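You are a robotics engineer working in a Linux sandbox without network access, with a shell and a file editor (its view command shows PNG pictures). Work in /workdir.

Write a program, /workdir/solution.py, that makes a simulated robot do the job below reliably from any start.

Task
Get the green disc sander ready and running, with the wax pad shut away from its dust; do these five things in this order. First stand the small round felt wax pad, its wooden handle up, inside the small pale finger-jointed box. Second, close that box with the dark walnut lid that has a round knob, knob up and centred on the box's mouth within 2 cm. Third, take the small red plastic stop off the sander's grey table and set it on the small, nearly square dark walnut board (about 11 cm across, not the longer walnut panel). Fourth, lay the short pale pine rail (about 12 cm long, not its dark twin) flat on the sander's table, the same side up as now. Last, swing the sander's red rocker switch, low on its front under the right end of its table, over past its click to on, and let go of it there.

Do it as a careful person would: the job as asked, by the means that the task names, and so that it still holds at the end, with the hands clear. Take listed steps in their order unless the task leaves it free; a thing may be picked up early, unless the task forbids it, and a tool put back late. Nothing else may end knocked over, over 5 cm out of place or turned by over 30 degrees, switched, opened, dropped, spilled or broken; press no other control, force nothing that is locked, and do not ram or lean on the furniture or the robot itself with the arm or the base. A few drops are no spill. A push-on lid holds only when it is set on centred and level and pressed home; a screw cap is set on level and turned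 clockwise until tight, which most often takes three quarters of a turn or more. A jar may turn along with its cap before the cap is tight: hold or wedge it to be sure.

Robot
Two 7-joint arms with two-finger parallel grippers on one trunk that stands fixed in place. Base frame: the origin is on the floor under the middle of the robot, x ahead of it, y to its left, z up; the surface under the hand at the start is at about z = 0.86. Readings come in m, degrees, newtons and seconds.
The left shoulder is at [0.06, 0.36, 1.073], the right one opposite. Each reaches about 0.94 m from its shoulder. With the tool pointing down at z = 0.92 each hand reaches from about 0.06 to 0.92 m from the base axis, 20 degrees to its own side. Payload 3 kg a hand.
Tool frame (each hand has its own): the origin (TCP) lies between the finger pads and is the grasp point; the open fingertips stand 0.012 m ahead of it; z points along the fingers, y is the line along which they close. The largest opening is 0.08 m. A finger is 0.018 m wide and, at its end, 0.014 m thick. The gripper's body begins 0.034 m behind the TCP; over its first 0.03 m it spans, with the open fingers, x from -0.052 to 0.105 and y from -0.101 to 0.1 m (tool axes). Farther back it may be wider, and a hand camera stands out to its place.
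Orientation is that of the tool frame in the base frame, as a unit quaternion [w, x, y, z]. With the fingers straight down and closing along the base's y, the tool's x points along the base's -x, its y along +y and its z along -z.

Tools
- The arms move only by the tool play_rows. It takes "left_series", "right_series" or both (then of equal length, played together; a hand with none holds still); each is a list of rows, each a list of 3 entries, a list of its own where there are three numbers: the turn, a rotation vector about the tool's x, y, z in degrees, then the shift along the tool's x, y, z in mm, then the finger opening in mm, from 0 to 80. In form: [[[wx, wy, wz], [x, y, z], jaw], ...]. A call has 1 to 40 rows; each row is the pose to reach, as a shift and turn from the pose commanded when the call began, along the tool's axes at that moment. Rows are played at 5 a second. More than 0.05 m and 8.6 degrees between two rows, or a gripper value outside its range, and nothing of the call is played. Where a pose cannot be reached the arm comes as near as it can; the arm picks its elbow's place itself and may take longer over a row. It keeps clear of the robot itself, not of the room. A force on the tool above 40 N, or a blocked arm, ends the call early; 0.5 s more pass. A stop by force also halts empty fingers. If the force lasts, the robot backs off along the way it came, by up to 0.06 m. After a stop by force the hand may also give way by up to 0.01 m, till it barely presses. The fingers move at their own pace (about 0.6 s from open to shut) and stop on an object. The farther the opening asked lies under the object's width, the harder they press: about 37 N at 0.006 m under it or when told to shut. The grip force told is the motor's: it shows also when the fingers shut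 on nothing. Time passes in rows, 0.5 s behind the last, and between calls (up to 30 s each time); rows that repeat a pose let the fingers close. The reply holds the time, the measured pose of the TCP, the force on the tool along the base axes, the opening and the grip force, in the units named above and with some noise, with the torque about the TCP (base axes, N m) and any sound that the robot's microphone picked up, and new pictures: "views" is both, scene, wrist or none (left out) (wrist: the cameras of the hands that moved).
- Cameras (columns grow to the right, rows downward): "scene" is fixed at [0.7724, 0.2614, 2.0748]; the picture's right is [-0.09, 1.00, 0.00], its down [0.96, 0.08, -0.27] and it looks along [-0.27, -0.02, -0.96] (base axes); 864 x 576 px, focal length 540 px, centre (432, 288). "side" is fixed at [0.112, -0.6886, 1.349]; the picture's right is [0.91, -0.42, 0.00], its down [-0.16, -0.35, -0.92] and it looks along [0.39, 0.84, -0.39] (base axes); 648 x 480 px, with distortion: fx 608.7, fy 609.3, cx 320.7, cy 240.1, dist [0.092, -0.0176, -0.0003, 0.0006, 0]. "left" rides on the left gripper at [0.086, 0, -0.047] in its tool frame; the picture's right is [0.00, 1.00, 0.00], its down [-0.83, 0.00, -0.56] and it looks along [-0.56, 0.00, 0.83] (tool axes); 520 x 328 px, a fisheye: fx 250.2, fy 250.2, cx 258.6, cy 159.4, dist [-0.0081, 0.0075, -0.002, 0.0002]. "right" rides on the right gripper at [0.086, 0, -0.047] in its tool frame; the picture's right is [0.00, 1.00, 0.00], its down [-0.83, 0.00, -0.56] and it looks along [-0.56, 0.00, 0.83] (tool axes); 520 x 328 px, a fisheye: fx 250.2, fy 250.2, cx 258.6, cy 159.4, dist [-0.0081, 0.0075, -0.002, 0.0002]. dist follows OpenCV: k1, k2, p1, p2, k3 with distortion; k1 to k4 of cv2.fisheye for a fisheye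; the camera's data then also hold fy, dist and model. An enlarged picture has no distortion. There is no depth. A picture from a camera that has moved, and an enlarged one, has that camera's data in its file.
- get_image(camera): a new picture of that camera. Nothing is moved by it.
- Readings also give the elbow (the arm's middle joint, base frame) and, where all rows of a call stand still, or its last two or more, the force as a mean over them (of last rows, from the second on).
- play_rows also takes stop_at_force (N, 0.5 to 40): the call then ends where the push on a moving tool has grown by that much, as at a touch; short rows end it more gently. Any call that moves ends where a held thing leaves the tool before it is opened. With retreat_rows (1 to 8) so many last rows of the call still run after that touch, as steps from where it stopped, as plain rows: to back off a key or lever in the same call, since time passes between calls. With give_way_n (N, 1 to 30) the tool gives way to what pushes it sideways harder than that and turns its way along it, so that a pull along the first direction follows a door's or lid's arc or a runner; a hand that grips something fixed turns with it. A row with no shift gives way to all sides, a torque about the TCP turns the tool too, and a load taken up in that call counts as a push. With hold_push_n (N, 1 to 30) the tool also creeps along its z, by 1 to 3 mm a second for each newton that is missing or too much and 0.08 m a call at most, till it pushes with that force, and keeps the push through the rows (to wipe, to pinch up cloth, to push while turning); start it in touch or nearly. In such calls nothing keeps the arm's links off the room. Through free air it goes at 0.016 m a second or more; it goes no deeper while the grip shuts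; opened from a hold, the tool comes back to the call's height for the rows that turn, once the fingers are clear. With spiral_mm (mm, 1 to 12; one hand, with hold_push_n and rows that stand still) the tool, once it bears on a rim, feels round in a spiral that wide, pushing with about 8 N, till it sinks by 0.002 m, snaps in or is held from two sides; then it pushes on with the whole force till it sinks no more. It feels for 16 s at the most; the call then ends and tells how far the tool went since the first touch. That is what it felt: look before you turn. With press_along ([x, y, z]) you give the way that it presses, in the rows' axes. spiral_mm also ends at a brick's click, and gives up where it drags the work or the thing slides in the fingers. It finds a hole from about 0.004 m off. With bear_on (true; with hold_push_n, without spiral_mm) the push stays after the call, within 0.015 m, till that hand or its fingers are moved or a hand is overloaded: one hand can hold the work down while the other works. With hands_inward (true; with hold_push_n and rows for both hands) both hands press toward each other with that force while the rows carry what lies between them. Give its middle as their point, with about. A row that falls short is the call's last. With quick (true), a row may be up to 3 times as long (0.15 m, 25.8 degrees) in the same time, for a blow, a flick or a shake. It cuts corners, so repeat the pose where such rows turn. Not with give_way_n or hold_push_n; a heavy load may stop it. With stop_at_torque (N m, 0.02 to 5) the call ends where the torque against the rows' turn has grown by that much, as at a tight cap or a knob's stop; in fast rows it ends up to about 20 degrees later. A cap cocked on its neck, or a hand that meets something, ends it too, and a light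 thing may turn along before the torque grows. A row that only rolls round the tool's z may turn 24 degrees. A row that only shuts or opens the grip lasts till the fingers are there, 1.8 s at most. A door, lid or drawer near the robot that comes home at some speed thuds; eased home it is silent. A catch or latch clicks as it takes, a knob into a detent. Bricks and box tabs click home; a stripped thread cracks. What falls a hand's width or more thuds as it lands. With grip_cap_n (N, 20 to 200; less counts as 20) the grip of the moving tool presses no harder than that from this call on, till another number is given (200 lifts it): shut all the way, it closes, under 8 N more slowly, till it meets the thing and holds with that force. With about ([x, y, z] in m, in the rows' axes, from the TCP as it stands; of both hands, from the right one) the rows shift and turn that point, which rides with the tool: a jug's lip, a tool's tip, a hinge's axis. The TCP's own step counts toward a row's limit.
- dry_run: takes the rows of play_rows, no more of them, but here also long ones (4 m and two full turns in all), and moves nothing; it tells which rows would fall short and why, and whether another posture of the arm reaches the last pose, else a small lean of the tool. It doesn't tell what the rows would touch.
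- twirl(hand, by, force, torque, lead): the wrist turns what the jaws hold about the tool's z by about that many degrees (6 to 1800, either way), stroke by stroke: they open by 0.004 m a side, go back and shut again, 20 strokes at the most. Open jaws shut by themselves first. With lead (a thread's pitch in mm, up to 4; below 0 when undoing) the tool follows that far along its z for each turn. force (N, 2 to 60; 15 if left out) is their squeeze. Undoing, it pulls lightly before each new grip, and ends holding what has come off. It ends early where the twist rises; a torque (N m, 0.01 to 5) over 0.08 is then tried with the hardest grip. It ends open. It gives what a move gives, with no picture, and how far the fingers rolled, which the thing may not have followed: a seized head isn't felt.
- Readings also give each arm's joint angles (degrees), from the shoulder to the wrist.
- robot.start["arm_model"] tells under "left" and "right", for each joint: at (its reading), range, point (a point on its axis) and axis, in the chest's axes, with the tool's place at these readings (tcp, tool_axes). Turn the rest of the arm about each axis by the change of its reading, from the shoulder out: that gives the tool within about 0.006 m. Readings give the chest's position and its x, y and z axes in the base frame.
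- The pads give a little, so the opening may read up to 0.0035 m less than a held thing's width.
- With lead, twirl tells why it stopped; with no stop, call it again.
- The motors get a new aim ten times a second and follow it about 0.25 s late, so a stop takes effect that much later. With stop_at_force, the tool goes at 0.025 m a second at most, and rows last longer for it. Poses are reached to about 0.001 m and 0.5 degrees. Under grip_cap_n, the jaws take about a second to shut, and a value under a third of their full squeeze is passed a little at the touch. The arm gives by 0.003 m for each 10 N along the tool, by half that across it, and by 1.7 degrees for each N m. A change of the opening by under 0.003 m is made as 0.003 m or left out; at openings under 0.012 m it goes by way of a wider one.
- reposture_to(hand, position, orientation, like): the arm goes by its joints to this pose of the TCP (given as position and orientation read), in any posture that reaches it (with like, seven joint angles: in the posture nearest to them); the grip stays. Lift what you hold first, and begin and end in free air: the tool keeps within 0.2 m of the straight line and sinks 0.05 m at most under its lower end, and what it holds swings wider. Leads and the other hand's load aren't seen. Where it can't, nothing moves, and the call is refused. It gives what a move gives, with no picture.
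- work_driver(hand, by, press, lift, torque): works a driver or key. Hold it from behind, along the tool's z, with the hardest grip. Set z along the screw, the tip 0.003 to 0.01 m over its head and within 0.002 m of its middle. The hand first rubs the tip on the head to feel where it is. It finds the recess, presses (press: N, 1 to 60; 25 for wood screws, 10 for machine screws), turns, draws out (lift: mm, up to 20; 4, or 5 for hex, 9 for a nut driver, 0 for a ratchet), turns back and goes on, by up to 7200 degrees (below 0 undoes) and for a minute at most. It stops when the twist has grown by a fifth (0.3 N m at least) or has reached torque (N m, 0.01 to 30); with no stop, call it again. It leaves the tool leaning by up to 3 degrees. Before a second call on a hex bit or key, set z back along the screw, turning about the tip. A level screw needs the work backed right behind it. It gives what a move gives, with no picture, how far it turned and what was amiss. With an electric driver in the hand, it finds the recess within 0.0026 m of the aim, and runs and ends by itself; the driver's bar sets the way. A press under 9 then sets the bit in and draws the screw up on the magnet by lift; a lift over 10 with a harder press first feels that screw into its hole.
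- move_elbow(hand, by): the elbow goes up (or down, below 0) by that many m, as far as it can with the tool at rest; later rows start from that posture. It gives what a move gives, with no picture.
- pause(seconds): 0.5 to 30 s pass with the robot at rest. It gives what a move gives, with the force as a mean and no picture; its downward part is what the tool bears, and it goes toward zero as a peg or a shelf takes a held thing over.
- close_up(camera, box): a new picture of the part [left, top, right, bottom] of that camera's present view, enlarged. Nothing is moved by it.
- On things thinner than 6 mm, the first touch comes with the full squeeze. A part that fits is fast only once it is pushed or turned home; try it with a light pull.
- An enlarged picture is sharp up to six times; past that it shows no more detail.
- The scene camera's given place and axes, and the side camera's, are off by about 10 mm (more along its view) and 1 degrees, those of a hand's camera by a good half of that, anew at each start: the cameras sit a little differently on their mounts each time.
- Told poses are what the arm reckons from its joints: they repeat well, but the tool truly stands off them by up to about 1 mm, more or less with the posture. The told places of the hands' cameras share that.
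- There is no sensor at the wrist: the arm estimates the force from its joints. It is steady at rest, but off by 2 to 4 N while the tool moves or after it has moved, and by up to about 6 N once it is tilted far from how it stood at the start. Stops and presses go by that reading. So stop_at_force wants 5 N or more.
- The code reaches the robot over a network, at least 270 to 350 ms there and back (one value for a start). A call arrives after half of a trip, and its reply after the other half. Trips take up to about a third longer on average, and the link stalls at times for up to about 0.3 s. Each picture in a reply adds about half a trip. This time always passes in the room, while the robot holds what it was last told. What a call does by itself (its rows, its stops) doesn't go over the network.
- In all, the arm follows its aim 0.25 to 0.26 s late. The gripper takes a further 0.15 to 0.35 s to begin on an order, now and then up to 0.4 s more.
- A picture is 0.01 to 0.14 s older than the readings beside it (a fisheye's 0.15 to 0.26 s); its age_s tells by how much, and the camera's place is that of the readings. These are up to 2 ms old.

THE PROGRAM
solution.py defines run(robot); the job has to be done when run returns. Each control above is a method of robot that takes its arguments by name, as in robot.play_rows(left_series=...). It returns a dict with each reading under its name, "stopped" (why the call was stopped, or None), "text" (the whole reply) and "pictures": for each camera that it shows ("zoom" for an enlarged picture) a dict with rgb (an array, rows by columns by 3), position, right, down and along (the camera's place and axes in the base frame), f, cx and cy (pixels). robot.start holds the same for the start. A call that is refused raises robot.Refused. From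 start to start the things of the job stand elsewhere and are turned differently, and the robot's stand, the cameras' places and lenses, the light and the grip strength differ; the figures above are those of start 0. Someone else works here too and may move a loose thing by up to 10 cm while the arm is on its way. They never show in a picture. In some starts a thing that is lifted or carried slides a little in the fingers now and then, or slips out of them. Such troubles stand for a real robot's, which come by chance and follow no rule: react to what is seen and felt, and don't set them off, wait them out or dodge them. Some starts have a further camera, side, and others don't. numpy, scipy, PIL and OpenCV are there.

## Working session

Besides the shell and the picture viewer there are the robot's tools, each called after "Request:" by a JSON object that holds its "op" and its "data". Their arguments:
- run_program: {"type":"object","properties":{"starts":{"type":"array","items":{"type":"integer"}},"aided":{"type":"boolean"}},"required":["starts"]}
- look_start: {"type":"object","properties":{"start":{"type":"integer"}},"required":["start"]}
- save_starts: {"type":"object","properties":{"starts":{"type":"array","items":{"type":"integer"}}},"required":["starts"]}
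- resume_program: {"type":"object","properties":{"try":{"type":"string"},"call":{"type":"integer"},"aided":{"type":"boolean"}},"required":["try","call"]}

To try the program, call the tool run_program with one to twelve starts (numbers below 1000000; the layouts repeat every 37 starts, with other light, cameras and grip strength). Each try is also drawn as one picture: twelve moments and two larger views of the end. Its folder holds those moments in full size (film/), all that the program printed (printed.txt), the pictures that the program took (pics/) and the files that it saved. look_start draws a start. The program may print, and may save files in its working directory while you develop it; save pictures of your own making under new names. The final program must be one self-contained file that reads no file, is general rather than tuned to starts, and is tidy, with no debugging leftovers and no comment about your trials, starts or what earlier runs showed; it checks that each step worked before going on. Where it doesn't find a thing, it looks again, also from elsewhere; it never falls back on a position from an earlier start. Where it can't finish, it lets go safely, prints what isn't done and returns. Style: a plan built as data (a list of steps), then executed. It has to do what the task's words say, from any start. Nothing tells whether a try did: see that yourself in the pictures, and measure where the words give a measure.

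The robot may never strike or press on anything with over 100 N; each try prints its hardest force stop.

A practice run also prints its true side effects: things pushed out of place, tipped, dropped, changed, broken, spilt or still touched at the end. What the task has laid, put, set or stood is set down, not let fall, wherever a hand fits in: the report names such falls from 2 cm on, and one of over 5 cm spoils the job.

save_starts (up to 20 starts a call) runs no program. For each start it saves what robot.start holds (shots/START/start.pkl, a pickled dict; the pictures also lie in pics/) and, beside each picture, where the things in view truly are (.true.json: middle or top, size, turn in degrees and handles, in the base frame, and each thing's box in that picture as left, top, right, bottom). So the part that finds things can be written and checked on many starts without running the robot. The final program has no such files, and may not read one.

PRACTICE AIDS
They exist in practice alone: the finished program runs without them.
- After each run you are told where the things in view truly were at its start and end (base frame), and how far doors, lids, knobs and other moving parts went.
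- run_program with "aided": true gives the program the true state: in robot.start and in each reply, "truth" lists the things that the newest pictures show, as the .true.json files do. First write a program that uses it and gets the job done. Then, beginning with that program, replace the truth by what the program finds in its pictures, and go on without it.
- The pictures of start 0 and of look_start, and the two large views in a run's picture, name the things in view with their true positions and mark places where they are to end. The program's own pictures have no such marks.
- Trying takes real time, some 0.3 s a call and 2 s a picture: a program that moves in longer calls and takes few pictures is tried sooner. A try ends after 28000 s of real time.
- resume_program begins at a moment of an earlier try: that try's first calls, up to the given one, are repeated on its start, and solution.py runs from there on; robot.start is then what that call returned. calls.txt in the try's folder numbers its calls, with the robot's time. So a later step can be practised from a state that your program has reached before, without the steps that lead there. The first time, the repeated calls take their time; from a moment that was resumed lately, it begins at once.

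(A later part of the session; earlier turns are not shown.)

```bash
cd /workdir; cat src/d_see.py
```

```text
# ---------------------------------------------------------------- the things' outlines

def solid_edges(solid, step):
    """Samples of a solid's edges: points, and the normals of the two faces that meet there."""
    axes, samples = np.eye(3), []
    if solid.round:
        around = np.linspace(0, 2 * np.pi, max(20, int(2 * np.pi * solid.half[0] / step)), endpoint=False)
        for angle, end in itertools.product(around, (-1, 1)):
            out = np.array([np.cos(angle), np.sin(angle), 0])
            samples.append(((out + end * UP) * solid.half, out, end * UP))
    else:
        for along, one, other in itertools.product(range(3), (-1, 1), (-1, 1)):
            a, b = one * axes[along - 1], other * axes[along - 2]
            count = max(2, int(2 * solid.half[along] / step))
            samples += [((a + b + share * axes[along]) * solid.half, a, b)
                        for share in np.linspace(-1, 1, count + 2)[1:-1]]
    points, a, b = np.moveaxis(np.array(samples), 1, 0)
    return solid.pose.place(points), a @ solid.pose.axes.T, b @ solid.pose.axes.T


@functools.cache
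def ridges(name):
    """The outward edges of a thing's shape, as solid_edges tells them."""
    shape, kept = SHAPES[name], []
    for solid in shape[:DRAWN_SOLIDS.get(name)]:
        points, a, b = solid_edges(solid, np.ptp(SKINS[name], axis=0).max() ** 0.5 * 0.015)
        probes = points + 0.001 * np.array([a + b, a - b, b - a])
        free = np.all([other.distance(probes) > 0 for other in shape], axis=(0, 1))
        kept.append(np.array([points, a, b])[:, free])
    return np.concatenate(kept, 1)


def in_sight(points, eye, solids):
    """Which points the solids leave visible from the eye."""
    rays = eye - points
    rays /= np.linalg.norm(rays, axis=1, keepdims=True)
    probes = points + np.geomspace(0.002, 0.2, 22)[:, None, None] * rays
    visible = np.ones(len(points), bool)
    for solid in solids:
        if solid.distance(probes[::3, ::7]).min(initial=1) < 0.06:
            visible &= solid.distance(probes).min(0) > -0.0002
    return visible


def outline(name, pose, eye, others=()):
    """The edges of a thing that show from the eye: points, tangents and whether each is a rim
    against the background rather than a crease between two of its faces."""
    points, a, b = ridges(name)
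    points, a, b = pose.place(points), a @ pose.axes.T, b @ pose.axes.T
    facing = np.array([np.sum((eye - points) * normal, 1) > 0 for normal in (a, b)])
    shown = facing.any(0)
    parts = [(points[shown], np.cross(a, b)[shown], ~facing.all(0)[shown])]
    own = [solid.moved(pose) for solid in SHAPES[name]]
    for drum in (solid for solid in own[:DRAWN_SOLIDS.get(name)] if solid.round):
        axis, toward = drum.pose.axes[:, 2], eye - drum.pose.at
        aside = np.cross(axis, toward)
        if np.linalg.norm(aside) > 0.4 * np.linalg.norm(toward):
            spine = drum.pose.at + np.arange(0.002 - drum.half[2], drum.half[2], 0.003)[:, None] * axis
            for sign in (-1, 1):
                flank = spine + sign * drum.half[0] * aside / np.linalg.norm(aside)
                parts.append((flank, np.tile(axis, (len(spine), 1)), np.ones(len(spine), bool)))
    points, tangents, rims = map(np.concatenate, zip(*parts))
    visible = in_sight(points, eye, [*own, *others])
    return points[visible], tangents[visible], rims[visible]


# ---------------------------------------------------------------- fitting a shape to pictures

SLIDE = np.eye(6)[[0, 1, 5]]
HOVER = np.eye(6)[[0, 1, 2, 5]]
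TUMBLE = np.eye(6)
SCATTER = np.vstack([np.zeros(6), qmc.Halton(6, seed=0).random(1600) * 2 - 1])
BIN = 0.5
CONTRAST = {"stop": (0.6, 0.6, 0)}


def nudged(name, pose, twist):
    """The pose after a small twist: a shift, and a turn given as the travel of the thing's ends."""
    middle = pose.place(MIDDLES[name])
    spin = Rotation.from_rotvec(twist[3:] / RADII[name]).as_matrix()
    return Pose(middle + twist[:3] + spin @ (pose.at - middle), spin @ pose.axes)


def edge_evidence(name, pose, view, others, freedom, spread, softness):
    """For each edge sample in view: the side of the thing it is on, the picture's edge strength
    there, that strength in bins across the edge, and the bins per metre of each free motion."""
    points, tangents, _ = outline(name, pose, view.at, others)
    pixels = view.project(points)
    along = view.project(points + 0.001 * tangents) - pixels
    scale = view.focal[0] / np.linalg.norm(pose.at - view.at)
    length = np.linalg.norm(along, axis=1)
    keep = view.sample(view.usable, points)[1] & (length > 0.0003 * scale) if len(points) else []
    if np.sum(keep) < 8:
        return None
    points, pixels, along = points[keep], pixels[keep], along[keep] / length[keep, None]
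    across = along[:, ::-1] * (1, -1)
    reach = int((2.5 * spread * scale + 5) / BIN)
    line = (pixels[:, None] + BIN * np.arange(-reach, reach + 1)[:, None] * across[:, None]).astype(np.float32)
    tones = sum(cv2.remap(view.tones, line + shift * along[:, None].astype(np.float32), None, cv2.INTER_LINEAR,
                          borderMode=cv2.BORDER_REPLICATE) for shift in (-1.5, 0, 1.5)) / 3
    slope = np.linalg.norm(np.gradient(tones, BIN, axis=1) * CONTRAST.get(name, 1), axis=2)
    strength = slope ** 2 / (0.05 ** 2 + ndimage.maximum_filter1d(slope, 11, axis=1) ** 2)
    blurred = ndimage.gaussian_filter1d(strength, max(0.5, softness * spread * scale / BIN), axis=1)
    local = pose.local(points)
    moves = [np.sum((view.project(nudged(name, pose, 0.001 * twist).place(local)) - pixels) * across, 1)
             for twist in freedom]
    x, y, _ = ((local - MIDDLES[name]) / np.ptp(ridges(name)[0], axis=0)).T
    sides = 2 * (x > y) + (x > -y)
    return sides, strength[:, reach - 1:reach + 2].max(1), blurred, np.array(moves) / (0.001 * BIN)


def fit(name, pose, views, others=(), freedom=SLIDE, spreads=(0.005, 0.002, 0.001)):
    """Moves a shape until its edges lie on those in the pictures.

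    Returns the pose, and the share of its outline that the pictures bear out, with extra weight
    on the weakest side."""
    pattern = SCATTER[:400 if len(freedom) <= 3 else None, :len(freedom)]
    softness = 1.1 / len(pattern) ** (1 / len(freedom))
    for spread in spreads:
        evidence = [edge_evidence(name, pose, view, others, freedom, spread, softness) for view in views]
        evidence = [part for part in evidence if part is not None]
        if not evidence:
            return pose, 0.0
        sides, strength = (np.concatenate([part[i] for part in evidence]) for i in (0, 1))
        weakest = np.min((np.bincount(sides, strength) + 6 * strength.mean()) / (np.bincount(sides) + 6))
        support = 0.6 * strength.mean() + 0.4 * weakest
        middle = np.zeros(len(freedom))
        for scatter in spread * np.geomspace(1.5, 0.15, len(freedom) + 1):
            tries = middle + scatter * pattern
            scores = 0
            for _, _, blurred, moves in evidence:
                count, bins = blurred.shape
                index = np.clip(tries @ moves + bins / 2, 0, bins - 1).astype(int)
                scores += blurred[np.arange(count), index].sum(1)
            middle = tries[np.argmax(scores * (1 - 0.01 * np.sum((tries / spread) ** 2, 1)))]
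        pose = nudged(name, pose, middle @ freedom)
    return pose, support


def likeness(tones, colour):
    """How much each of the tones looks like one of the COLOURS."""
    mean, spread = np.float32(COLOURS[colour])
    return np.exp(-0.5 * squared((tones - mean) / spread))


def colour_match(name, pose, views, others=()):
    """How well the pictures show the thing's colours where it would be."""
    matches = []
    for colour, spots in SPOTS[name].items():
        points, values = pose.place(np.array(spots) / 1000), []
        for view in views:
            tones, seen = view.sample(view.tones, points)
            values.extend(likeness(tones[seen & in_sight(points, view.at, others)], colour))
        if values:
            matches.append(np.mean(values))
    return np.prod(matches) ** (1 / len(matches)) if matches else 0.0


def judged(name, pose, views, others, *how):
    """A fit and its merit, which weighs the edges and the colours."""
    pose, support = fit(name, pose, views, others, *how)
    return support * colour_match(name, pose, views, others) ** 0.3, pose


def shows(view, name, pose, others):
    """The merit of a thing's match at about this pose in one view, and how far off the pose it is."""
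    across = null_space((pose.place(MIDDLES[name]) - view.at)[None]).T
    freedom = np.vstack([np.pad(across, ((0, 0), (0, 3))), SLIDE[2]])
    merit, seen = judged(name, pose, [view], others, freedom, (0.004, 0.0015, 0.001))
    return merit, np.linalg.norm(seen.at - pose.at)


# ---------------------------------------------------------------- finding things

LAYER = 0.004


class Relief:
    """What several views agree on, in level layers over a part of the bench."""

    def __init__(self, views, grid):
        self.views, self.grid, self.layers = views, grid, {}

    def layer(self, z, colour=None):
        """The mean likeness to a colour at this height, or else the mean edge there: a complex
        number with the edge's strength and twice the angle of its normal. It comes flattened."""
        key = round((z - BENCH) / LAYER), colour
        if key not in self.layers:
            total, count = 0, np.full(self.grid.shape, 0.2, np.float32)
            for view in self.views:
                tones, seen = view.flat(view.tones, self.grid, BENCH + key[0] * LAYER, 56)
                if colour:
                    values = likeness(tones, colour)
                else:
                    down, right = (cv2.Sobel(tones, cv2.CV_32F, j, 1 - j, scale=1 / 8) for j in (0, 1))
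                    aa, bb, ab = squared(down), squared(right), np.einsum("ijk,ijk->ij", down, right)
                    values = (aa - bb + 2j * ab) / (aa + bb + 0.035 ** 2)
                total, count = total + values * seen, count + seen
            self.layers[key] = (total / count).ravel()
        self.layers[key] = self.layers.pop(key)
        if len(self.layers) * self.layers[key].size > 13e6:
            del self.layers[next(iter(self.layers))]
        return self.layers[key]

    def spotted(self, name, lie, count):
        """The likeliest poses, with their scores, of a thing that lies like this at some place."""
        best, yaws = np.zeros((2, np.prod(self.grid.shape)))
        points, tangents, _ = outline(name, lie, lie.at + 0.3 * UP)
        flat = np.flatnonzero(np.abs(tangents[:, 2]) < 0.7)
        flat = flat[np.linspace(0, len(flat) - 1, min(70, len(flat))).astype(int)]
        period = SYMMETRY[name] if lie.tilt < 1 else 360
        for yaw in np.arange(0, period, max(5, np.degrees(0.003 / RADII[name]))):
            spin, colours = turn("z", yaw), 1.0
            for colour, spots in SPOTS[name].items():
                spots = lie.place(np.array(spots) / 1000) @ spin.T
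                colours *= sum(np.roll(self.layer(z, colour), -offset)
                               for offset, z in zip(self.offsets(spots), spots[:, 2])) / len(spots)
            colours **= 1 / len(SPOTS[name])
            here = np.flatnonzero(colours > max(0.15, 0.4 * colours.max()))
            spun, along = points[flat] @ spin.T, tangents[flat] @ spin.T
            edges = -sum((self.layer(z).take(here + offset, mode="wrap") * complex(x, -y) ** 2).real
                         for offset, z, (x, y, _) in zip(self.offsets(spun), spun[:, 2], along)) / len(flat)
            score = edges * np.sqrt(colours[here])
            yaws[here] = np.where(score > best[here], yaw, yaws[here])
            best[here] = np.maximum(score, best[here])
        best, yaws = best.reshape(self.grid.shape), yaws.reshape(self.grid.shape)
        peaks = np.argwhere((best > 0) & (best == ndimage.maximum_filter(best, 9)))
        peaks = sorted(map(tuple, peaks), key=lambda cell: -best[cell])[:count]
        return [(best[cell], level(*self.grid.place(cell, 0), yaws[cell]) @ lie) for cell in peaks]

    def offsets(self, points):
        return np.round(points[:, :2] / self.grid.step).astype(int) @ (self.grid.shape[1], 1)

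    def standing(self, name, floor, others):
        """The merit and the pose of the best match to a thing that stands at this height."""
        fits = [judged(name, pose, self.views, others)
                for _, pose in self.spotted(name, level(0, 0, floor) @ lying(name), 6)]
        return max(fits, key=first, default=(0.0, None))

    def fallen(self, name, others):
        """The merit and the pose of the best match to a thing that may lie anyhow, on anything."""
        fits = []
        for up in [UP, *FALLEN_UPS[name]]:
            spots = [spot for floor in BENCH + np.r_[0:0.065:0.008, 0.068, TABLE_HEIGHT]
                     for spot in self.spotted(name, level(0, 0, floor) @ lying(name, up), 2)]
            fits += [judged(name, pose, self.views, others, HOVER)
                     for _, pose in sorted(spots, key=first, reverse=True)[:5]]
        for _, pose in sorted(fits, key=first, reverse=True)[:3]:
            merit, pose = judged(name, pose, self.views, others, TUMBLE, (0.006, 0.004, 0.002, 0.001))
            fits.append((merit - 0.04, pose))
        return max(fits, key=first, default=(0.0, None))


def agreement(views, grid, z):
    """How well the views agree on the fine detail at this height, from about 0 to 1."""
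    total = squares = count = 0
    for view in views:
        tones, seen = view.flat(view.tones, grid, z, 58)
        detail = (blur(tones, 0.6) - blur(tones, 2.0)) * np.float32([1, 0.6, 0.6])
        detail *= (seen / np.sqrt(blur(squared(detail), 1.5) + 0.015 ** 2))[..., None]
        total, squares, count = total + detail, squares + squared(detail), count + np.float32(seen)
    return blur(squared(total) - squares, 1.3) / (blur(count * (count - 1), 1.3) + 3)


class Clutter:
    """A rough map of everything on the bench that is no part of the job."""

    def __init__(self):
        self.grid = Grid(WORKSPACE.low, WORKSPACE.place(WORKSPACE.shape, 0), 0.003)
        self.tops = np.zeros((2, *self.grid.shape))
        self.elbow_room = np.zeros(self.grid.shape)

    def measure(self, views, things):
        heights = np.r_[0:0.07:0.005, 0.07:0.28:0.01]
        layers = np.array([agreement(views, self.grid, BENCH + height) for height in heights])
        layers[0] = 1.25 * layers[0] + 0.03
        tops = np.where(layers.max(0) > 0.3, heights[layers.argmax(0)], 0.03)
        tops[layers[0] > np.maximum(0.13, layers.max(0) - 0.15)] = 0
        for solid in solids_of(things):
            tops[solid.distance(self.grid.points(solid.pose.at[2])) < 0.012] = 0
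        tops = ndimage.median_filter(tops, 5)
        self.tops = BENCH + np.array([ndimage.maximum_filter(tops, size) for size in (3, 11)])
        self.elbow_room = ndimage.distance_transform_edt(np.pad(tops < 0.004, 1))[1:-1, 1:-1] * self.grid.step

    def cost(self, points):
        """A penalty for points that dip into the clutter or come close; it is bounded, as the map
        may be wrong."""
        cells = np.round((points[:, :2] - self.grid.low) / self.grid.step).astype(int)
        rows, columns = np.clip(cells, 0, np.array(self.grid.shape) - 1).T
        tops = self.tops[:, rows, columns]
        inside = np.sum((tops > BENCH + 0.004) & (points[:, 2] < tops + 0.005), axis=1)
        return inside / (inside + 20) @ (5, 2)

    def free_spots(self, radius, near, solids, count=3):
        """Bare spots of the bench within easy reach of an arm, those close to a point first."""
        points = self.grid.points(BENCH)[::5, ::5].reshape(-1, 3)
        space = np.min([self.elbow_room[::5, ::5].ravel(), *(solid.distance(points) for solid in solids)], 0)
        costs = (np.linalg.norm(points - near, axis=1) + 3 * np.maximum(np.abs(points[:, 0] - 0.47) - 0.1, 0)
                 + 8 * np.maximum(radius + 0.06 - space, 0))
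        costs[space < radius + 0.008] = np.inf
        spots = []
        while len(spots) < count and costs.min() < np.inf:
            spots.append(points[costs.argmin()])
            costs[np.linalg.norm(points - spots[-1], axis=1) < 0.1] = np.inf
        return spots
```

```bash
cd /workdir; cat src/e_plan.py src/f_arm.py
```

```text
# ---------------------------------------------------------------- planning

SIDES = {"left": 1, "right": -1}
CARRY_FLOOR = BENCH + 0.08
LEAST_GAP = 0.003

# Points along the left arm while it is parked; the right one is its mirror image.
PARKED_ARM = np.array([(0.06, 0.36, 0.9), (0.06, 0.36, 1.07), (0.03, 0.36, 1.23), (0.0, 0.37, 1.39),
                       (0.17, 0.46, 1.44), (0.34, 0.54, 1.49), (0.42, 0.58, 1.35)])


def tool(at, yaw=0.0, lean=0.0, roll=0.0):
    """A tool pose, from pointing down; a positive lean points it toward its camera's side."""
    return Pose(np.array(at, float), turn("ZYX", (yaw, lean, roll)) @ TOOL_DOWN)


def shoulder(side):
    return np.array([0.06, 0.36 * SIDES[side], 1.073])


def unwind(side, twist):
    """The angle among twist's full turns that the wrist's last joint can take."""
    return wrap(twist + 45 * SIDES[side]) - 45 * SIDES[side]


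def angles(side, pose):
    yaw, lean, roll = Rotation.from_matrix(pose.axes @ TOOL_DOWN).as_euler("ZYX", degrees=True)
    x, y, _ = pose.at - shoulder(side)
    bearing = np.degrees(np.arctan2(y, x))
    return np.array([bearing + unwind(side, yaw - bearing), lean, roll])


def wrist(side, pose):
    """The wrist's middle, and the direction from there to the tool's axis."""
    z = pose.axes[:, 2]
    knuckle = pose.at - 0.207 * z
    outward = knuckle - shoulder(side)
    outward -= (outward @ z) * z
    outward /= np.linalg.norm(outward)
    return knuckle - 0.088 * outward, outward


def strain(side, pose):
    """How awkward a tool pose is for an arm; infinite where it is out of reach."""
    x, _, z = pose.axes.T
    middle, outward = wrist(side, pose)
    stretch = np.linalg.norm(middle - shoulder(side))
    twist = unwind(side, np.degrees(np.arctan2(np.cross(outward, x) @ z, -outward @ x)))
    wound = abs(twist + 45 * SIDES[side])
    other = PARKED_ARM * (1, -SIDES[side], 1)
    apart = np.sqrt(min(squared(other - point).min() for point in (pose.at - 0.09 * z, middle)))
    if not 0.215 < stretch < 0.713 or wound > 152 or apart < 0.25:
        return np.inf
    return (ramp(stretch, 0.685, 0.70) + ramp(stretch, 0.27, 0.24) + ramp(wound, 125, 145)
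            + ramp(apart, 0.32, 0.28) + 0.5 * (twist / 180) ** 2)


def forearm(side, pose):
    """The middles of balls of 6 cm radius that stand for the wrist and the forearm."""
    middle, outward = wrist(side, pose)
    z = pose.axes[:, 2]
    back = shoulder(side) - middle
    back /= np.linalg.norm(back)
    bulge = 0.07 * SIDES[side] * np.cross(z, outward)
    return middle + np.array([0.088 * outward + 0.05 * z, 0.088 * outward, 0 * z, bulge,
                              bulge + 0.08 * back, 0.5 * bulge + 0.17 * back + 0.02 * UP])


def ramp(value, free, costly):
    """A penalty that starts at `free`, is 1 at `costly` and grows with the square."""
    return max(0.0, (value - free) / (costly - free)) ** 2


def trace(side, stations, step, degrees=8.0):
    """Poses along straight legs through the stations, the first station left out."""
    poses = []
    for a, b in zip(stations, stations[1:]):
        start, end = angles(side, a), angles(side, b)
        count = max(1, int(np.ceil(max(np.linalg.norm(b.at - a.at) / step,
                                       np.abs(end - start).sum() / degrees))))
        poses += [tool(a.at + (b.at - a.at) * k / count, *(start + (end - start) * k / count))
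                  for k in range(1, count + 1)]
    return poses


@dataclass(frozen=True, eq=False)
class Grip:
    """A way to hold a thing: the tool's pose in the thing's frame, and the thing's width there."""
    thing: str
    tool: Pose
    width: float
    cost: float = 0.0
    spare: float = 0.014

    @property
    def opening(self):
        return self.width + self.spare

    def resembles(self, other):
        alike = np.abs(np.diag(self.tool.axes.T @ other.tool.axes))
        return np.linalg.norm(self.tool.at - other.tool.at) < 0.012 and alike.min() > 0.96


class Room:
    """What a hand has to keep clear of while it handles the thing `name`."""

    def __init__(self, things, clutter, name=None):
        self.solids = solids_of(things, [name]) + [BENCH_TOP]
        self.clutter, self.name = clutter, name

    def gap(self, pose, opening, grip=None):
        """The hand's clearance; fingers and a held thing may come closer to what is under them."""
        low = pose.place(finger_skin(opening))
        gap = min(clearance(pose.place(PALM), self.solids), clearance(low + 0.009 * UP, self.solids))
        if grip is not None:
            held = (pose @ grip.tool.inverse()).place(SKINS[self.name][::3])
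            gap = min(gap, clearance(held + 0.012 * UP, self.solids) + 0.003)
        return gap

    def crowding(self, pose, opening):
        """How awkward it is for the hand to be here; infinite where it would touch."""
        palm = pose.place(PALM)
        lowest = palm[:, 2].min() - BENCH
        gap = self.gap(pose, opening) if lowest > 0.012 else 0
        if gap < LEAST_GAP:
            return np.inf
        return (ramp(gap, 0.011, 0.008) + ramp(lowest, 0.04, 0.028)
                + self.clutter.cost(pose.place(hand_skin(opening))))

    def effort(self, side, pose):
        """How awkward it is for an arm to hold its hand here; infinite where it cannot."""
        cost = strain(side, pose)
        if cost == np.inf:
            return cost
        balls = forearm(side, pose)
        gap = clearance(balls, self.solids, 0.12) - 0.06
        return cost + ramp(gap, 0.045, 0.03) + self.clutter.cost(balls - 0.08 * UP) if gap > 0.008 else np.inf

    def passable(self, side, stations, opening, grip, margin, step=0.025):
        return all(self.effort(side, pose) < np.inf and self.gap(pose, opening, grip) > margin
                   for pose in trace(side, stations, step, 14))

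    def way_out(self, side, pose, grip):
        """Stations from a grasp or set-down pose up to where the thing can be carried about."""
        rise = max(CARRY_FLOOR - foot(self.name, pose @ grip.tool.inverse()), 0.045)
        across = np.cross(pose.axes[:, 1], UP)
        ways = []
        for slant, length in ((0, 0), (25, 0.04), (50, 0.03), (50, 0.06), (80, 0.03), (80, 0.05)):
            for sign in (1, -1) if slant else (1,):
                leg = length * (np.cos(np.radians(slant)) * UP + sign * np.sin(np.radians(slant)) * across)
                stations = [pose] + [pose.shifted(leg)] * bool(slant) + [pose.shifted([*leg[:2], rise])]
                poses = trace(side, stations, 0.008)
                if all(strain(side, p) < np.inf for p in poses):
                    gap = min(min(self.gap(p, grip.opening), self.gap(p, grip.width, grip)) for p in poses)
                    ways.append((ramp(gap, 0.011, 0.008) + slant / 50 if gap > LEAST_GAP else np.inf, stations))
            if ways and min(cost for cost, _ in ways) < 0.5 + slant / 50:
                break
        return min(ways, key=first, default=(np.inf, None))

    def route(self, side, start, end, opening, grip=None):
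        """The shortest of some simple ways through free air, or None."""
        def raised(pose, z):
            return pose.shifted((z - pose.at[2]) * UP)

        halfway = (angles(side, start) + angles(side, end)) / 2
        ways = [[start, end]]
        for top in max(start.at[2], end.at[2]) + np.array([0, 0.03, 0.06, 0.1, 0.15, 0.22]):
            ways.append([start, raised(start, top), raised(end, top), end])
            for back, tilted in ((0, 1), (0.07, 1), (0.15, 0), (0.25, 0), (-0.1, 0)):
                via = tool((start.at + end.at) / 2 - (back, 0, 0), halfway[0], *tilted * halfway[1:])
                via = raised(via, top)
                ways += [[start, via, end], [start, raised(start, top), via, end],
                         [start, via, raised(end, top), end]]
        ways.sort(key=lambda way: sum(np.linalg.norm(b.at - a.at) for a, b in zip(way, way[1:])))
        margin = min(0.02, *(self.gap(pose, opening, grip) - 0.002 for pose in (start, end)))
        return next((way for way in ways if self.passable(side, way, opening, grip, margin)), None)


@dataclass(frozen=True, eq=False)
class Transfer:
    """A planned move of a thing; `lift` and `lower` both run from the surface upward."""
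    side: str
    grip: Grip
    goal: Pose
    lift: list
    lower: list
    cost: float


def transfers(room, pose, grips, goals, limit=30.0):
    """Yields ways to move the room's thing from its pose to one of the goals, the best first.

    The search is best-first: each stage adds to a candidate's cost, and dearer checks are made
    only while the candidate is still the cheapest."""
    known = {}

    def once(function, hand, *more):
        key = (function.__name__, *np.round(hand.at, 3), *np.round(hand.axes[:, :2].ravel(), 2), *more)
        if key not in known:
            known[key] = function(hand, *more)
        return known[key]

    def pick(cost, side, grip):
        hand = pose @ grip.tool
        if clearance(grip.tool.place(hand_skin(grip.opening)), SHAPES[room.name]) > 0.001:
            yield grip.cost + room.effort(side, hand) + once(room.crowding, hand, grip.opening), leave, side, grip

    def leave(cost, side, grip):
        more, lift = room.way_out(side, pose @ grip.tool, grip)
        for goal, penalty in goals if more < np.inf else ():
            yield cost + more + penalty, put, side, grip, lift, goal

    def put(cost, side, grip, lift, goal):
        hand = goal @ grip.tool
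        more = room.effort(side, hand)
        if more < np.inf and abs(hand.axes[2, 1]) < 0.3:
            more += ((angles(side, hand)[0] - angles(side, lift[0])[0]) / 180) ** 2
            yield cost + more + once(room.crowding, hand, grip.opening), arrive, side, grip, lift, goal

    def arrive(cost, side, grip, lift, goal):
        more, lower = room.way_out(side, goal @ grip.tool, grip)
        yield cost + more, None, side, grip, goal, lift, lower

    order = itertools.count()
    queue = [(grip.cost + strain(side, pose @ grip.tool), next(order), pick, side, grip)
             for grip in grips for side in SIDES]
    heapq.heapify(queue)
    while queue and queue[0][0] < limit:
        cost, _, stage, *rest = heapq.heappop(queue)
        if stage is None:
            yield Transfer(*rest, cost)
        else:
            for cost, *rest in stage(cost, *rest):
                heapq.heappush(queue, (cost, next(order), *rest))


@dataclass(frozen=True, eq=False)
class Hold:
    """A point of a thing to close on, the direction to close along and the thing's width there."""
    point: tuple
    closing: np.ndarray
    width: float
    cost: float = 0.0
    spare: float = 0.014
    most_lean: int = 50


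def grips(name, pose, holds):
    """Grips on the holds at several leans, raised where the fingertips would meet the surface."""
    floor = foot(name, pose)
    for hold, flip in itertools.product(holds, (1, -1)):
        x, y, z = flip * pose.axes @ hold.closing
        for lean in range(-hold.most_lean, hold.most_lean + 1, 10) if abs(z) < 0.3 else ():
            axes = turn("ZXY", (*np.degrees([np.arctan2(-x, y), np.arcsin(z)]), lean)) @ TOOL_DOWN
            hand = Pose(pose.place(hold.point), axes)
            lowest = hand.place(finger_skin(hold.width + hold.spare))[:, 2].min()
            hand = hand.shifted(max(0, floor + 0.0025 - lowest) * UP)
            yield Grip(name, pose.inverse() @ hand, hold.width, hold.cost + (lean / 30) ** 2, hold.spare)


def heading(degrees):
    return turn("z", degrees)[:, 0]


def pad_holds(pose):
    if pose.tilt < 45:
        return [Hold((0, 0, z), heading(yaw - pose.yaw), 0.028, cost)
                for yaw in range(0, 180, 15) for z, cost in ((0.039, 0), (0.045, 1.5))]
    across = np.cross(UP, pose.axes[2])
    across /= np.linalg.norm(across)
    upward = np.cross(across, UP)
    return [*(Hold(z * UP + high * upward, across, 0.028, high / 0.003, spare=0.01)
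              for z in (0.032, 0.04) for high in (0, 0.005, 0.009)),
            *(Hold(0.025 * UP + high * upward, UP, 0.05, 3, spare=0.01, most_lean=20) for high in (0.006, 0.012)),
            Hold(0.007 * UP + 0.027 * upward, UP, 0.014, 4, spare=0.01, most_lean=20)]


def lid_holds(pose):
    """Closing along the lid's length leaves the camera a view of the box beside the lid."""
    return [Hold((0, 0, 0.029), heading(yaw), 0.018, abs(yaw) / 60, spare=0.02, most_lean=30)
            for yaw in range(-90, 90, 15)]


def stop_holds(pose):
    """Across the stop's sides, as low as may be; askew too, but rather not on its one low corner."""
    sizes, up = np.ptp(SKINS["stop"], axis=0), pose.axes[2]
    middles = np.array([(0, 0.004, 0.011), (-0.005, 0, 0.011), (0, 0.006, 0.015)])
    holds = []
    for axis, middle in zip(np.eye(3), middles):
        for askew, aside in itertools.product(range(-40, 41, 10), (0, -0.005, 0.005)) if abs(axis @ up) < 0.3 else ():
            closing = Rotation.from_rotvec(np.radians(askew) * up).apply(axis)
            point = (MIDDLES["stop"] if askew else middle) - 0.015 * up + aside * np.cross(closing, up)
            cost = abs(askew) / 4 + abs(aside) * (300 + 20 * abs(askew)) + 3 * (closing[0] * closing[1] < -0.2)
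            holds.append(Hold(point, closing, sizes @ np.abs(closing), cost, spare=0.011))
    return holds


def rail_holds(pose):
    return [Hold(MIDDLES["rail"] + (along, 0, 0) + 0.005 * pose.axes[2], closing, width, (along / 0.03) ** 2)
            for along in np.arange(-0.04, 0.041, 0.01) for closing, width in ((heading(90), 0.045), (UP, 0.022))]


def in_box(things):
    box = things["box"]
    return [(box @ level(along, 0, 0.005, yaw), abs(along) / 0.02)
            for along in (0, -0.02, 0.02) for yaw in range(0, 360, 15)]


def on_box(things):
    return [(things["box"] @ level(0, 0, 0.056, yaw), 0) for yaw in (0, 180)]


def on_board(things):
    board = things["board"]
    x, y, _ = shoulder("left") - board.at
    inward = board.local(board.at + [x, y, 0]) / np.hypot(x, y)
    return [(board @ level(*(near * inward[:2]), 0.016, yaw), (near / 0.015) ** 2)
            for near in (0, 0.012, 0.024) for yaw in range(0, 360, 15)]


def on_table(things):
    """Places where the rail lies wholly on the sander's table, clear of the disc.

    The palm has to pass the disc's guard, so the useful ones are toward the table's ends."""
    goals = []
    for side, askew, inset, end in itertools.product((1, -1), (0, 7, 14, 21), (0.004, 0.01), (90, -90)):
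        cos, sin = np.cos(np.radians(askew)), np.sin(np.radians(askew))
        x = -0.048 + 0.004 + 0.0225 * cos + 0.055 * sin
        y = 0.1 - inset - 0.055 * cos - 0.0225 * sin
        goals.append((things["sander"] @ level(x, side * y, 0, end + side * askew),
                      (askew / 25) ** 2 + 0.3 * (inset < 0.005)))
    return goals


def on_bare_bench(room, pose):
    radius = np.linalg.norm(SKINS[room.name][:, :2], axis=1).max() + 0.01
    spots = room.clutter.free_spots(radius, pose.at, room.solids[:-1])
    return [(level(*spot, yaw), rank / 2) for rank, spot in enumerate(spots) for yaw in range(0, 360, 20)]


def nearly_upright(name, pose):
    """Ways to let go of a thing, with their costs, after which it stands upright."""
    sideways = pose.axes[2] * (1, 1, 0) / np.hypot(*pose.axes[2, :2] + 1e-9)
    return [(lying(name, UP + np.tan(np.radians(tilt)) * sideways), (tilt / 15) ** 2)
            for tilt in ((0, 14, 28) if pose.tilt > 45 else (0,))]


def pad_in_box(things):
    pad = things["box"].inverse() @ things["pad"]
    return pad.tilt < 10 and all(np.abs(pad.at - (0, 0, 0.005)) < (0.05, 0.025, 0.007))


def lid_on_box(things):
    lid = things["box"].inverse() @ things["lid"]
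    return lid.tilt < 6 and abs(wrap(lid.yaw, 180)) < 8 and np.linalg.norm(lid.at - (0, 0, 0.056)) < 0.01


def stop_on_board(things):
    stop = things["board"].inverse() @ things["stop"]
    x, y, _ = stop.place(MIDDLES["stop"])
    return abs(x) < 0.036 and abs(y) < 0.041 and abs(foot("stop", stop) - 0.016) < 0.006


def rail_on_table(things):
    rail = things["sander"].inverse() @ things["rail"]
    return rail.tilt < 6 and all(np.abs(rail.at) < (0.03, 0.06, 0.006))


ROCKER = np.array([0.038, -0.121, -0.046])
ROCKER_TRAVEL = 0.006


def rocker_red(view, sander):
    """How much red shows from above where the rocker's green half sticks out while it is off."""
    spots = sander.place(ROCKER + skin(block((-0.002, 0.008), (-0.012, 0.012), (-0.016, 0.002)), 0.002))
    return np.mean(view.sample(view.tones, spots)[0][:, 1] > 0.6)


def fingertip(axes, opening, ahead):
    """The foremost spot of the lowest fingertip, from the TCP."""
    lowest = -np.sign(axes[2, 1])
    corners = block((-0.009, 0.009), lowest * (opening / 2 + np.array([0.014, 0 if opening else -0.014])),
                    (0.01, 0.01)).reshape(-1, 3) @ axes.T
    weight = np.exp(corners @ ahead / 0.004)
    spot = weight @ corners / weight.sum()
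    return spot + ahead * ((corners @ ahead).max() - spot @ ahead)


def presses(room, sander):
    """Yields ways to push the rocker's upper half in with a fingertip, the best first.

    Each is a side, an opening and the stations from free air to the first touch."""
    ahead = sander.axes[:, 0]

    def touch(attitude, opening, flip):
        pitch, lean, spin, aside = attitude
        axes = sander.axes @ turn("xy", (lean, -pitch)) @ turn("z", spin + flip) @ TOOL_DOWN
        return Pose(sander.place(ROCKER + (0, aside / 5000, 0)) - fingertip(axes, opening, ahead), axes)

    def cost(attitude, side, opening, flip):
        touching = touch(attitude, opening, flip)
        near, deepest = touching.shifted(-0.007 * ahead), touching.shifted(ROCKER_TRAVEL * ahead)
        effort = room.effort(side, deepest)
        if effort == np.inf or clearance(deepest.place(PALM[::7]), room.solids) < -0.002:
            return 1000
        hand = deepest.place(hand_skin(opening))
        tip = np.linalg.norm(hand - sander.place(ROCKER), axis=1) < 0.04
        gap = min(clearance(near.place(PALM), room.solids), clearance(hand[~tip], room.solids),
                  clearance(hand[tip], room.solids) + 0.008)
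        return (0.3 * effort + ramp(gap, 0.014, 0.011) + ramp(attitude[0], 12, 5) + (attitude[3] / 30) ** 2
                + room.clutter.cost(near.place(PALM)) + 2 * (opening > 0))

    attitudes = list(itertools.product(range(10, 61, 15), range(5, 36, 10), (-20, 0, 20), (-20,)))
    options = []
    for hand in itertools.product(SIDES, (SHUT, OPEN), (90, -90)):
        start = np.array(min(attitudes, key=lambda attitude: cost(attitude, *hand)), float)
        if cost(start, *hand) < 1000:
            simplex = start + np.vstack([np.zeros(4), np.diag([6, 5, 8, 10])])
            best = minimize(cost, start, hand, "Nelder-Mead", options={"initial_simplex": simplex, "maxfev": 70})
            options.append((best.fun, *hand[:2], touch(best.x, *hand[1:])))
    for _, side, opening, touching in sorted(options, key=first):
        near = touching.shifted(-0.007 * ahead)
        for away in (UP, (UP - touching.axes[:, 2]) / 2, -touching.axes[:, 2]):
            stations = [near.shifted(0.11 * away), near]
            if room.passable(side, stations, opening, None, 0.75 * min(room.gap(near, opening), 0.008), 0.008):
                yield side, opening, stations + [touching]
                break


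def sighting(eye, yaw, lean):
    """The tool pose that puts the hand's camera at this point."""
    hand = tool((0, 0, 0), yaw, lean)
    return hand.shifted(eye - hand.place(CAMERA))


def viewpoints(room, side, target):
    """Tool poses from which the hand's camera sees a place from several sides."""
    poses = []
    for x, y, z in ((-0.18, 0, 0.22), (-0.1, -0.13, 0.27), (0.02, -0.08, 0.27), (-0.04, 0, 0.3),
                    (0.02, 0.08, 0.27), (-0.1, 0.13, 0.27)):
        eye, options = target + (x, y, z), []
        for yaw, lean in itertools.product(range(-150, 151, 30), (-15, 0, 15, 30)):
            hand = sighting(eye, yaw, lean)
            aside = np.degrees(np.arccos(hand.axes @ CAMERA_AXIS @ (target - eye) / np.linalg.norm((x, y, z))))
            if aside < 30 and room.gap(hand, OPEN) > 0.03:
                options.append((room.effort(side, hand) + (aside / 15) ** 2 + (yaw / 90) ** 2, hand))
        cost, hand = min(options, key=first, default=(np.inf, None))
        if cost < 8:
            poses.append(hand)
    return poses

# ---------------------------------------------------------------- the arms

class Setback(Exception):
    """Something didn't go as planned; the step may be tried again."""


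FELL_SHORT = "fell short"
EASY_POSTURE = {"left": [-3, -25, -21, 112, -9, 92, -23], "right": [-6, -25, -19, 112, -8, 92, -24]}


class Arm:
    """One arm of the robot. Both arms share the dict of the latest readings.

    `grip` tells how the hand has taken hold of a thing, and `way_up` how it gets back into free
    air while it is down among the things."""

    def __init__(self, robot, readings, side):
        self.robot, self.readings, self.side = robot, readings, side
        self.rest = tool((0.42, 0.58 * SIDES[side], 1.28))
        self.jaw, self.grip, self.way_up = OPEN, None, []

    @property
    def pose(self):
        w, x, y, z = self.readings[f"{self.side}_orientation"]
        return Pose(np.array(self.readings[f"{self.side}_position"], float),
                    Rotation.from_quat([x, y, z, w]).as_matrix())

    @property
    def width(self):
        return self.readings[f"{self.side}_width"]

    @property
    def holding(self):
        return self.grip is not None and 0.6 * self.grip.width < self.width < self.grip.width + 0.004

    def heard(self, sound):
        return any(line.startswith("heard") and sound in line for line in self.readings["text"].splitlines())

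    def is_at(self, pose, metres=0.006, degrees=3.5):
        miss = pose.inverse() @ self.pose
        return np.linalg.norm(miss.at) < metres and Rotation.from_matrix(miss.axes).magnitude() < np.radians(degrees)

    def call(self, control, **arguments):
        """Calls one of the robot's controls; returns why the arm stopped early, or None."""
        try:
            self.readings.update(getattr(self.robot, control)(**arguments))
        except self.robot.Refused as refusal:
            return f"was refused a move: {refusal}"
        return self.readings["stopped"]

    def play(self, poses, **options):
        """Plays one row for each pose; returns why the arm stopped early, or None."""
        back = self.pose.inverse()
        rows = [[Rotation.from_matrix(step.axes).as_rotvec(degrees=True).tolist(), (1000 * step.at).tolist(),
                 float(1000 * min(self.jaw, OPEN))] for step in (back @ pose for pose in poses)]
        return self.call("play_rows", **{f"{self.side}_series": rows}, **options)

    def follow(self, stations, step=0.03, force=None):
        """Moves through the stations; returns why the arm stopped early, or None."""
        poses = []
        for leg in zip([self.pose, *stations], stations):
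            poses += trace(self.side, leg, step, 7) + [leg[1]]
        guard = {} if force is None else {"stop_at_force": force}
        for begin in range(0, len(poses), 22):
            if stopped := self.play(poses[begin:begin + 22], **guard):
                return stopped.split(";")[0]
            if self.grip and not self.holding:
                return f"lost the {self.grip.thing}"
            if not self.is_at(poses[begin:begin + 22][-1], 0.015, 6):
                return FELL_SHORT
        return None

    def go(self, stations, step=0.03, force=None):
        """Moves through the stations, and insists on arriving."""
        stopped = self.follow(stations, step, force)
        if stopped or not self.is_at(stations[-1]):
            raise Setback(f"the {self.side} arm {stopped or FELL_SHORT}")

    def retrace(self, stations):
        """Goes back along a way from wherever on it the hand got stuck."""
        poses = [stations[0], *trace(self.side, stations, 0.03)]
        reached = np.argmin([np.linalg.norm(pose.at - self.pose.at) for pose in poses])
        self.follow(poses[max(reached - 1, 0)::-1])

    def set_jaw(self, opening):
        self.jaw = opening
        self.play([self.pose] * 3)

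    def grasp(self, grip, way_up):
        """Comes down against the way up and closes the fingers."""
        self.set_jaw(grip.opening)
        self.way_up = way_up
        self.go(way_up[-2::-1], 0.01, 12)
        self.grip = grip
        self.set_jaw(SHUT)
        if not self.holding:
            raise Setback(f"the fingers missed the {grip.thing}")

    def set_down(self, way_up):
        """Lowers the held thing, against the way up, until the surface bears it."""
        self.way_up = way_up
        end, leg = way_up[0], way_up[1].at - way_up[0].at
        touched = (self.follow([*way_up[:0:-1], end.shifted(0.012 * leg / np.linalg.norm(leg))], 0.01, 12)
                   or self.follow([end, end.shifted(-0.008 * UP)], 0.002, 6))
        if not self.holding:
            raise Setback(f"the {self.grip.thing} slipped out of the fingers")
        if not touched or not self.is_at(end, 0.018):
            raise Setback("the surface isn't at the expected height")

    def rub_in(self, end):
        """Moves the held thing round in small circles, lightly pressed, until it has sunk to the
        height of the end pose. Tells whether it has."""
        for radius in (0.003, 0.005):
            if self.pose.at[2] > end.at[2] + 0.001:
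                middle = self.pose.shifted(-0.001 * UP)
                self.play([middle, *(middle.shifted(radius * heading(yaw)) for yaw in range(0, 361, 36)), middle])
                self.follow([end.shifted(-0.008 * UP)], 0.002, 6)
        return self.pose.at[2] < end.at[2] + 0.001

    def withdraw(self):
        """Rises into free air, unless it is there."""
        ahead = [station for station in self.way_up[1:] if station.at[2] > self.pose.at[2] - 0.002]
        if (stopped := self.follow(ahead, 0.01)) not in (None, FELL_SHORT):
            raise Setback(f"the {self.side} arm {stopped}")
        self.way_up = []

    def let_go(self):
        grip, self.grip = self.grip, None
        if grip:
            self.set_jaw(grip.opening)
        self.withdraw()

    def ease_posture(self):
        """At the rest pose, undoes whatever drift the elbow has gathered."""
        posture = EASY_POSTURE[self.side]
        if np.abs(np.subtract(self.readings[f"{self.side}_joint angles"], posture)).max() > 30:
            self.call("reposture_to", hand=self.side, position=self.rest.at.tolist(), orientation=[0, 0, 1, 0],
                      like=posture)
```

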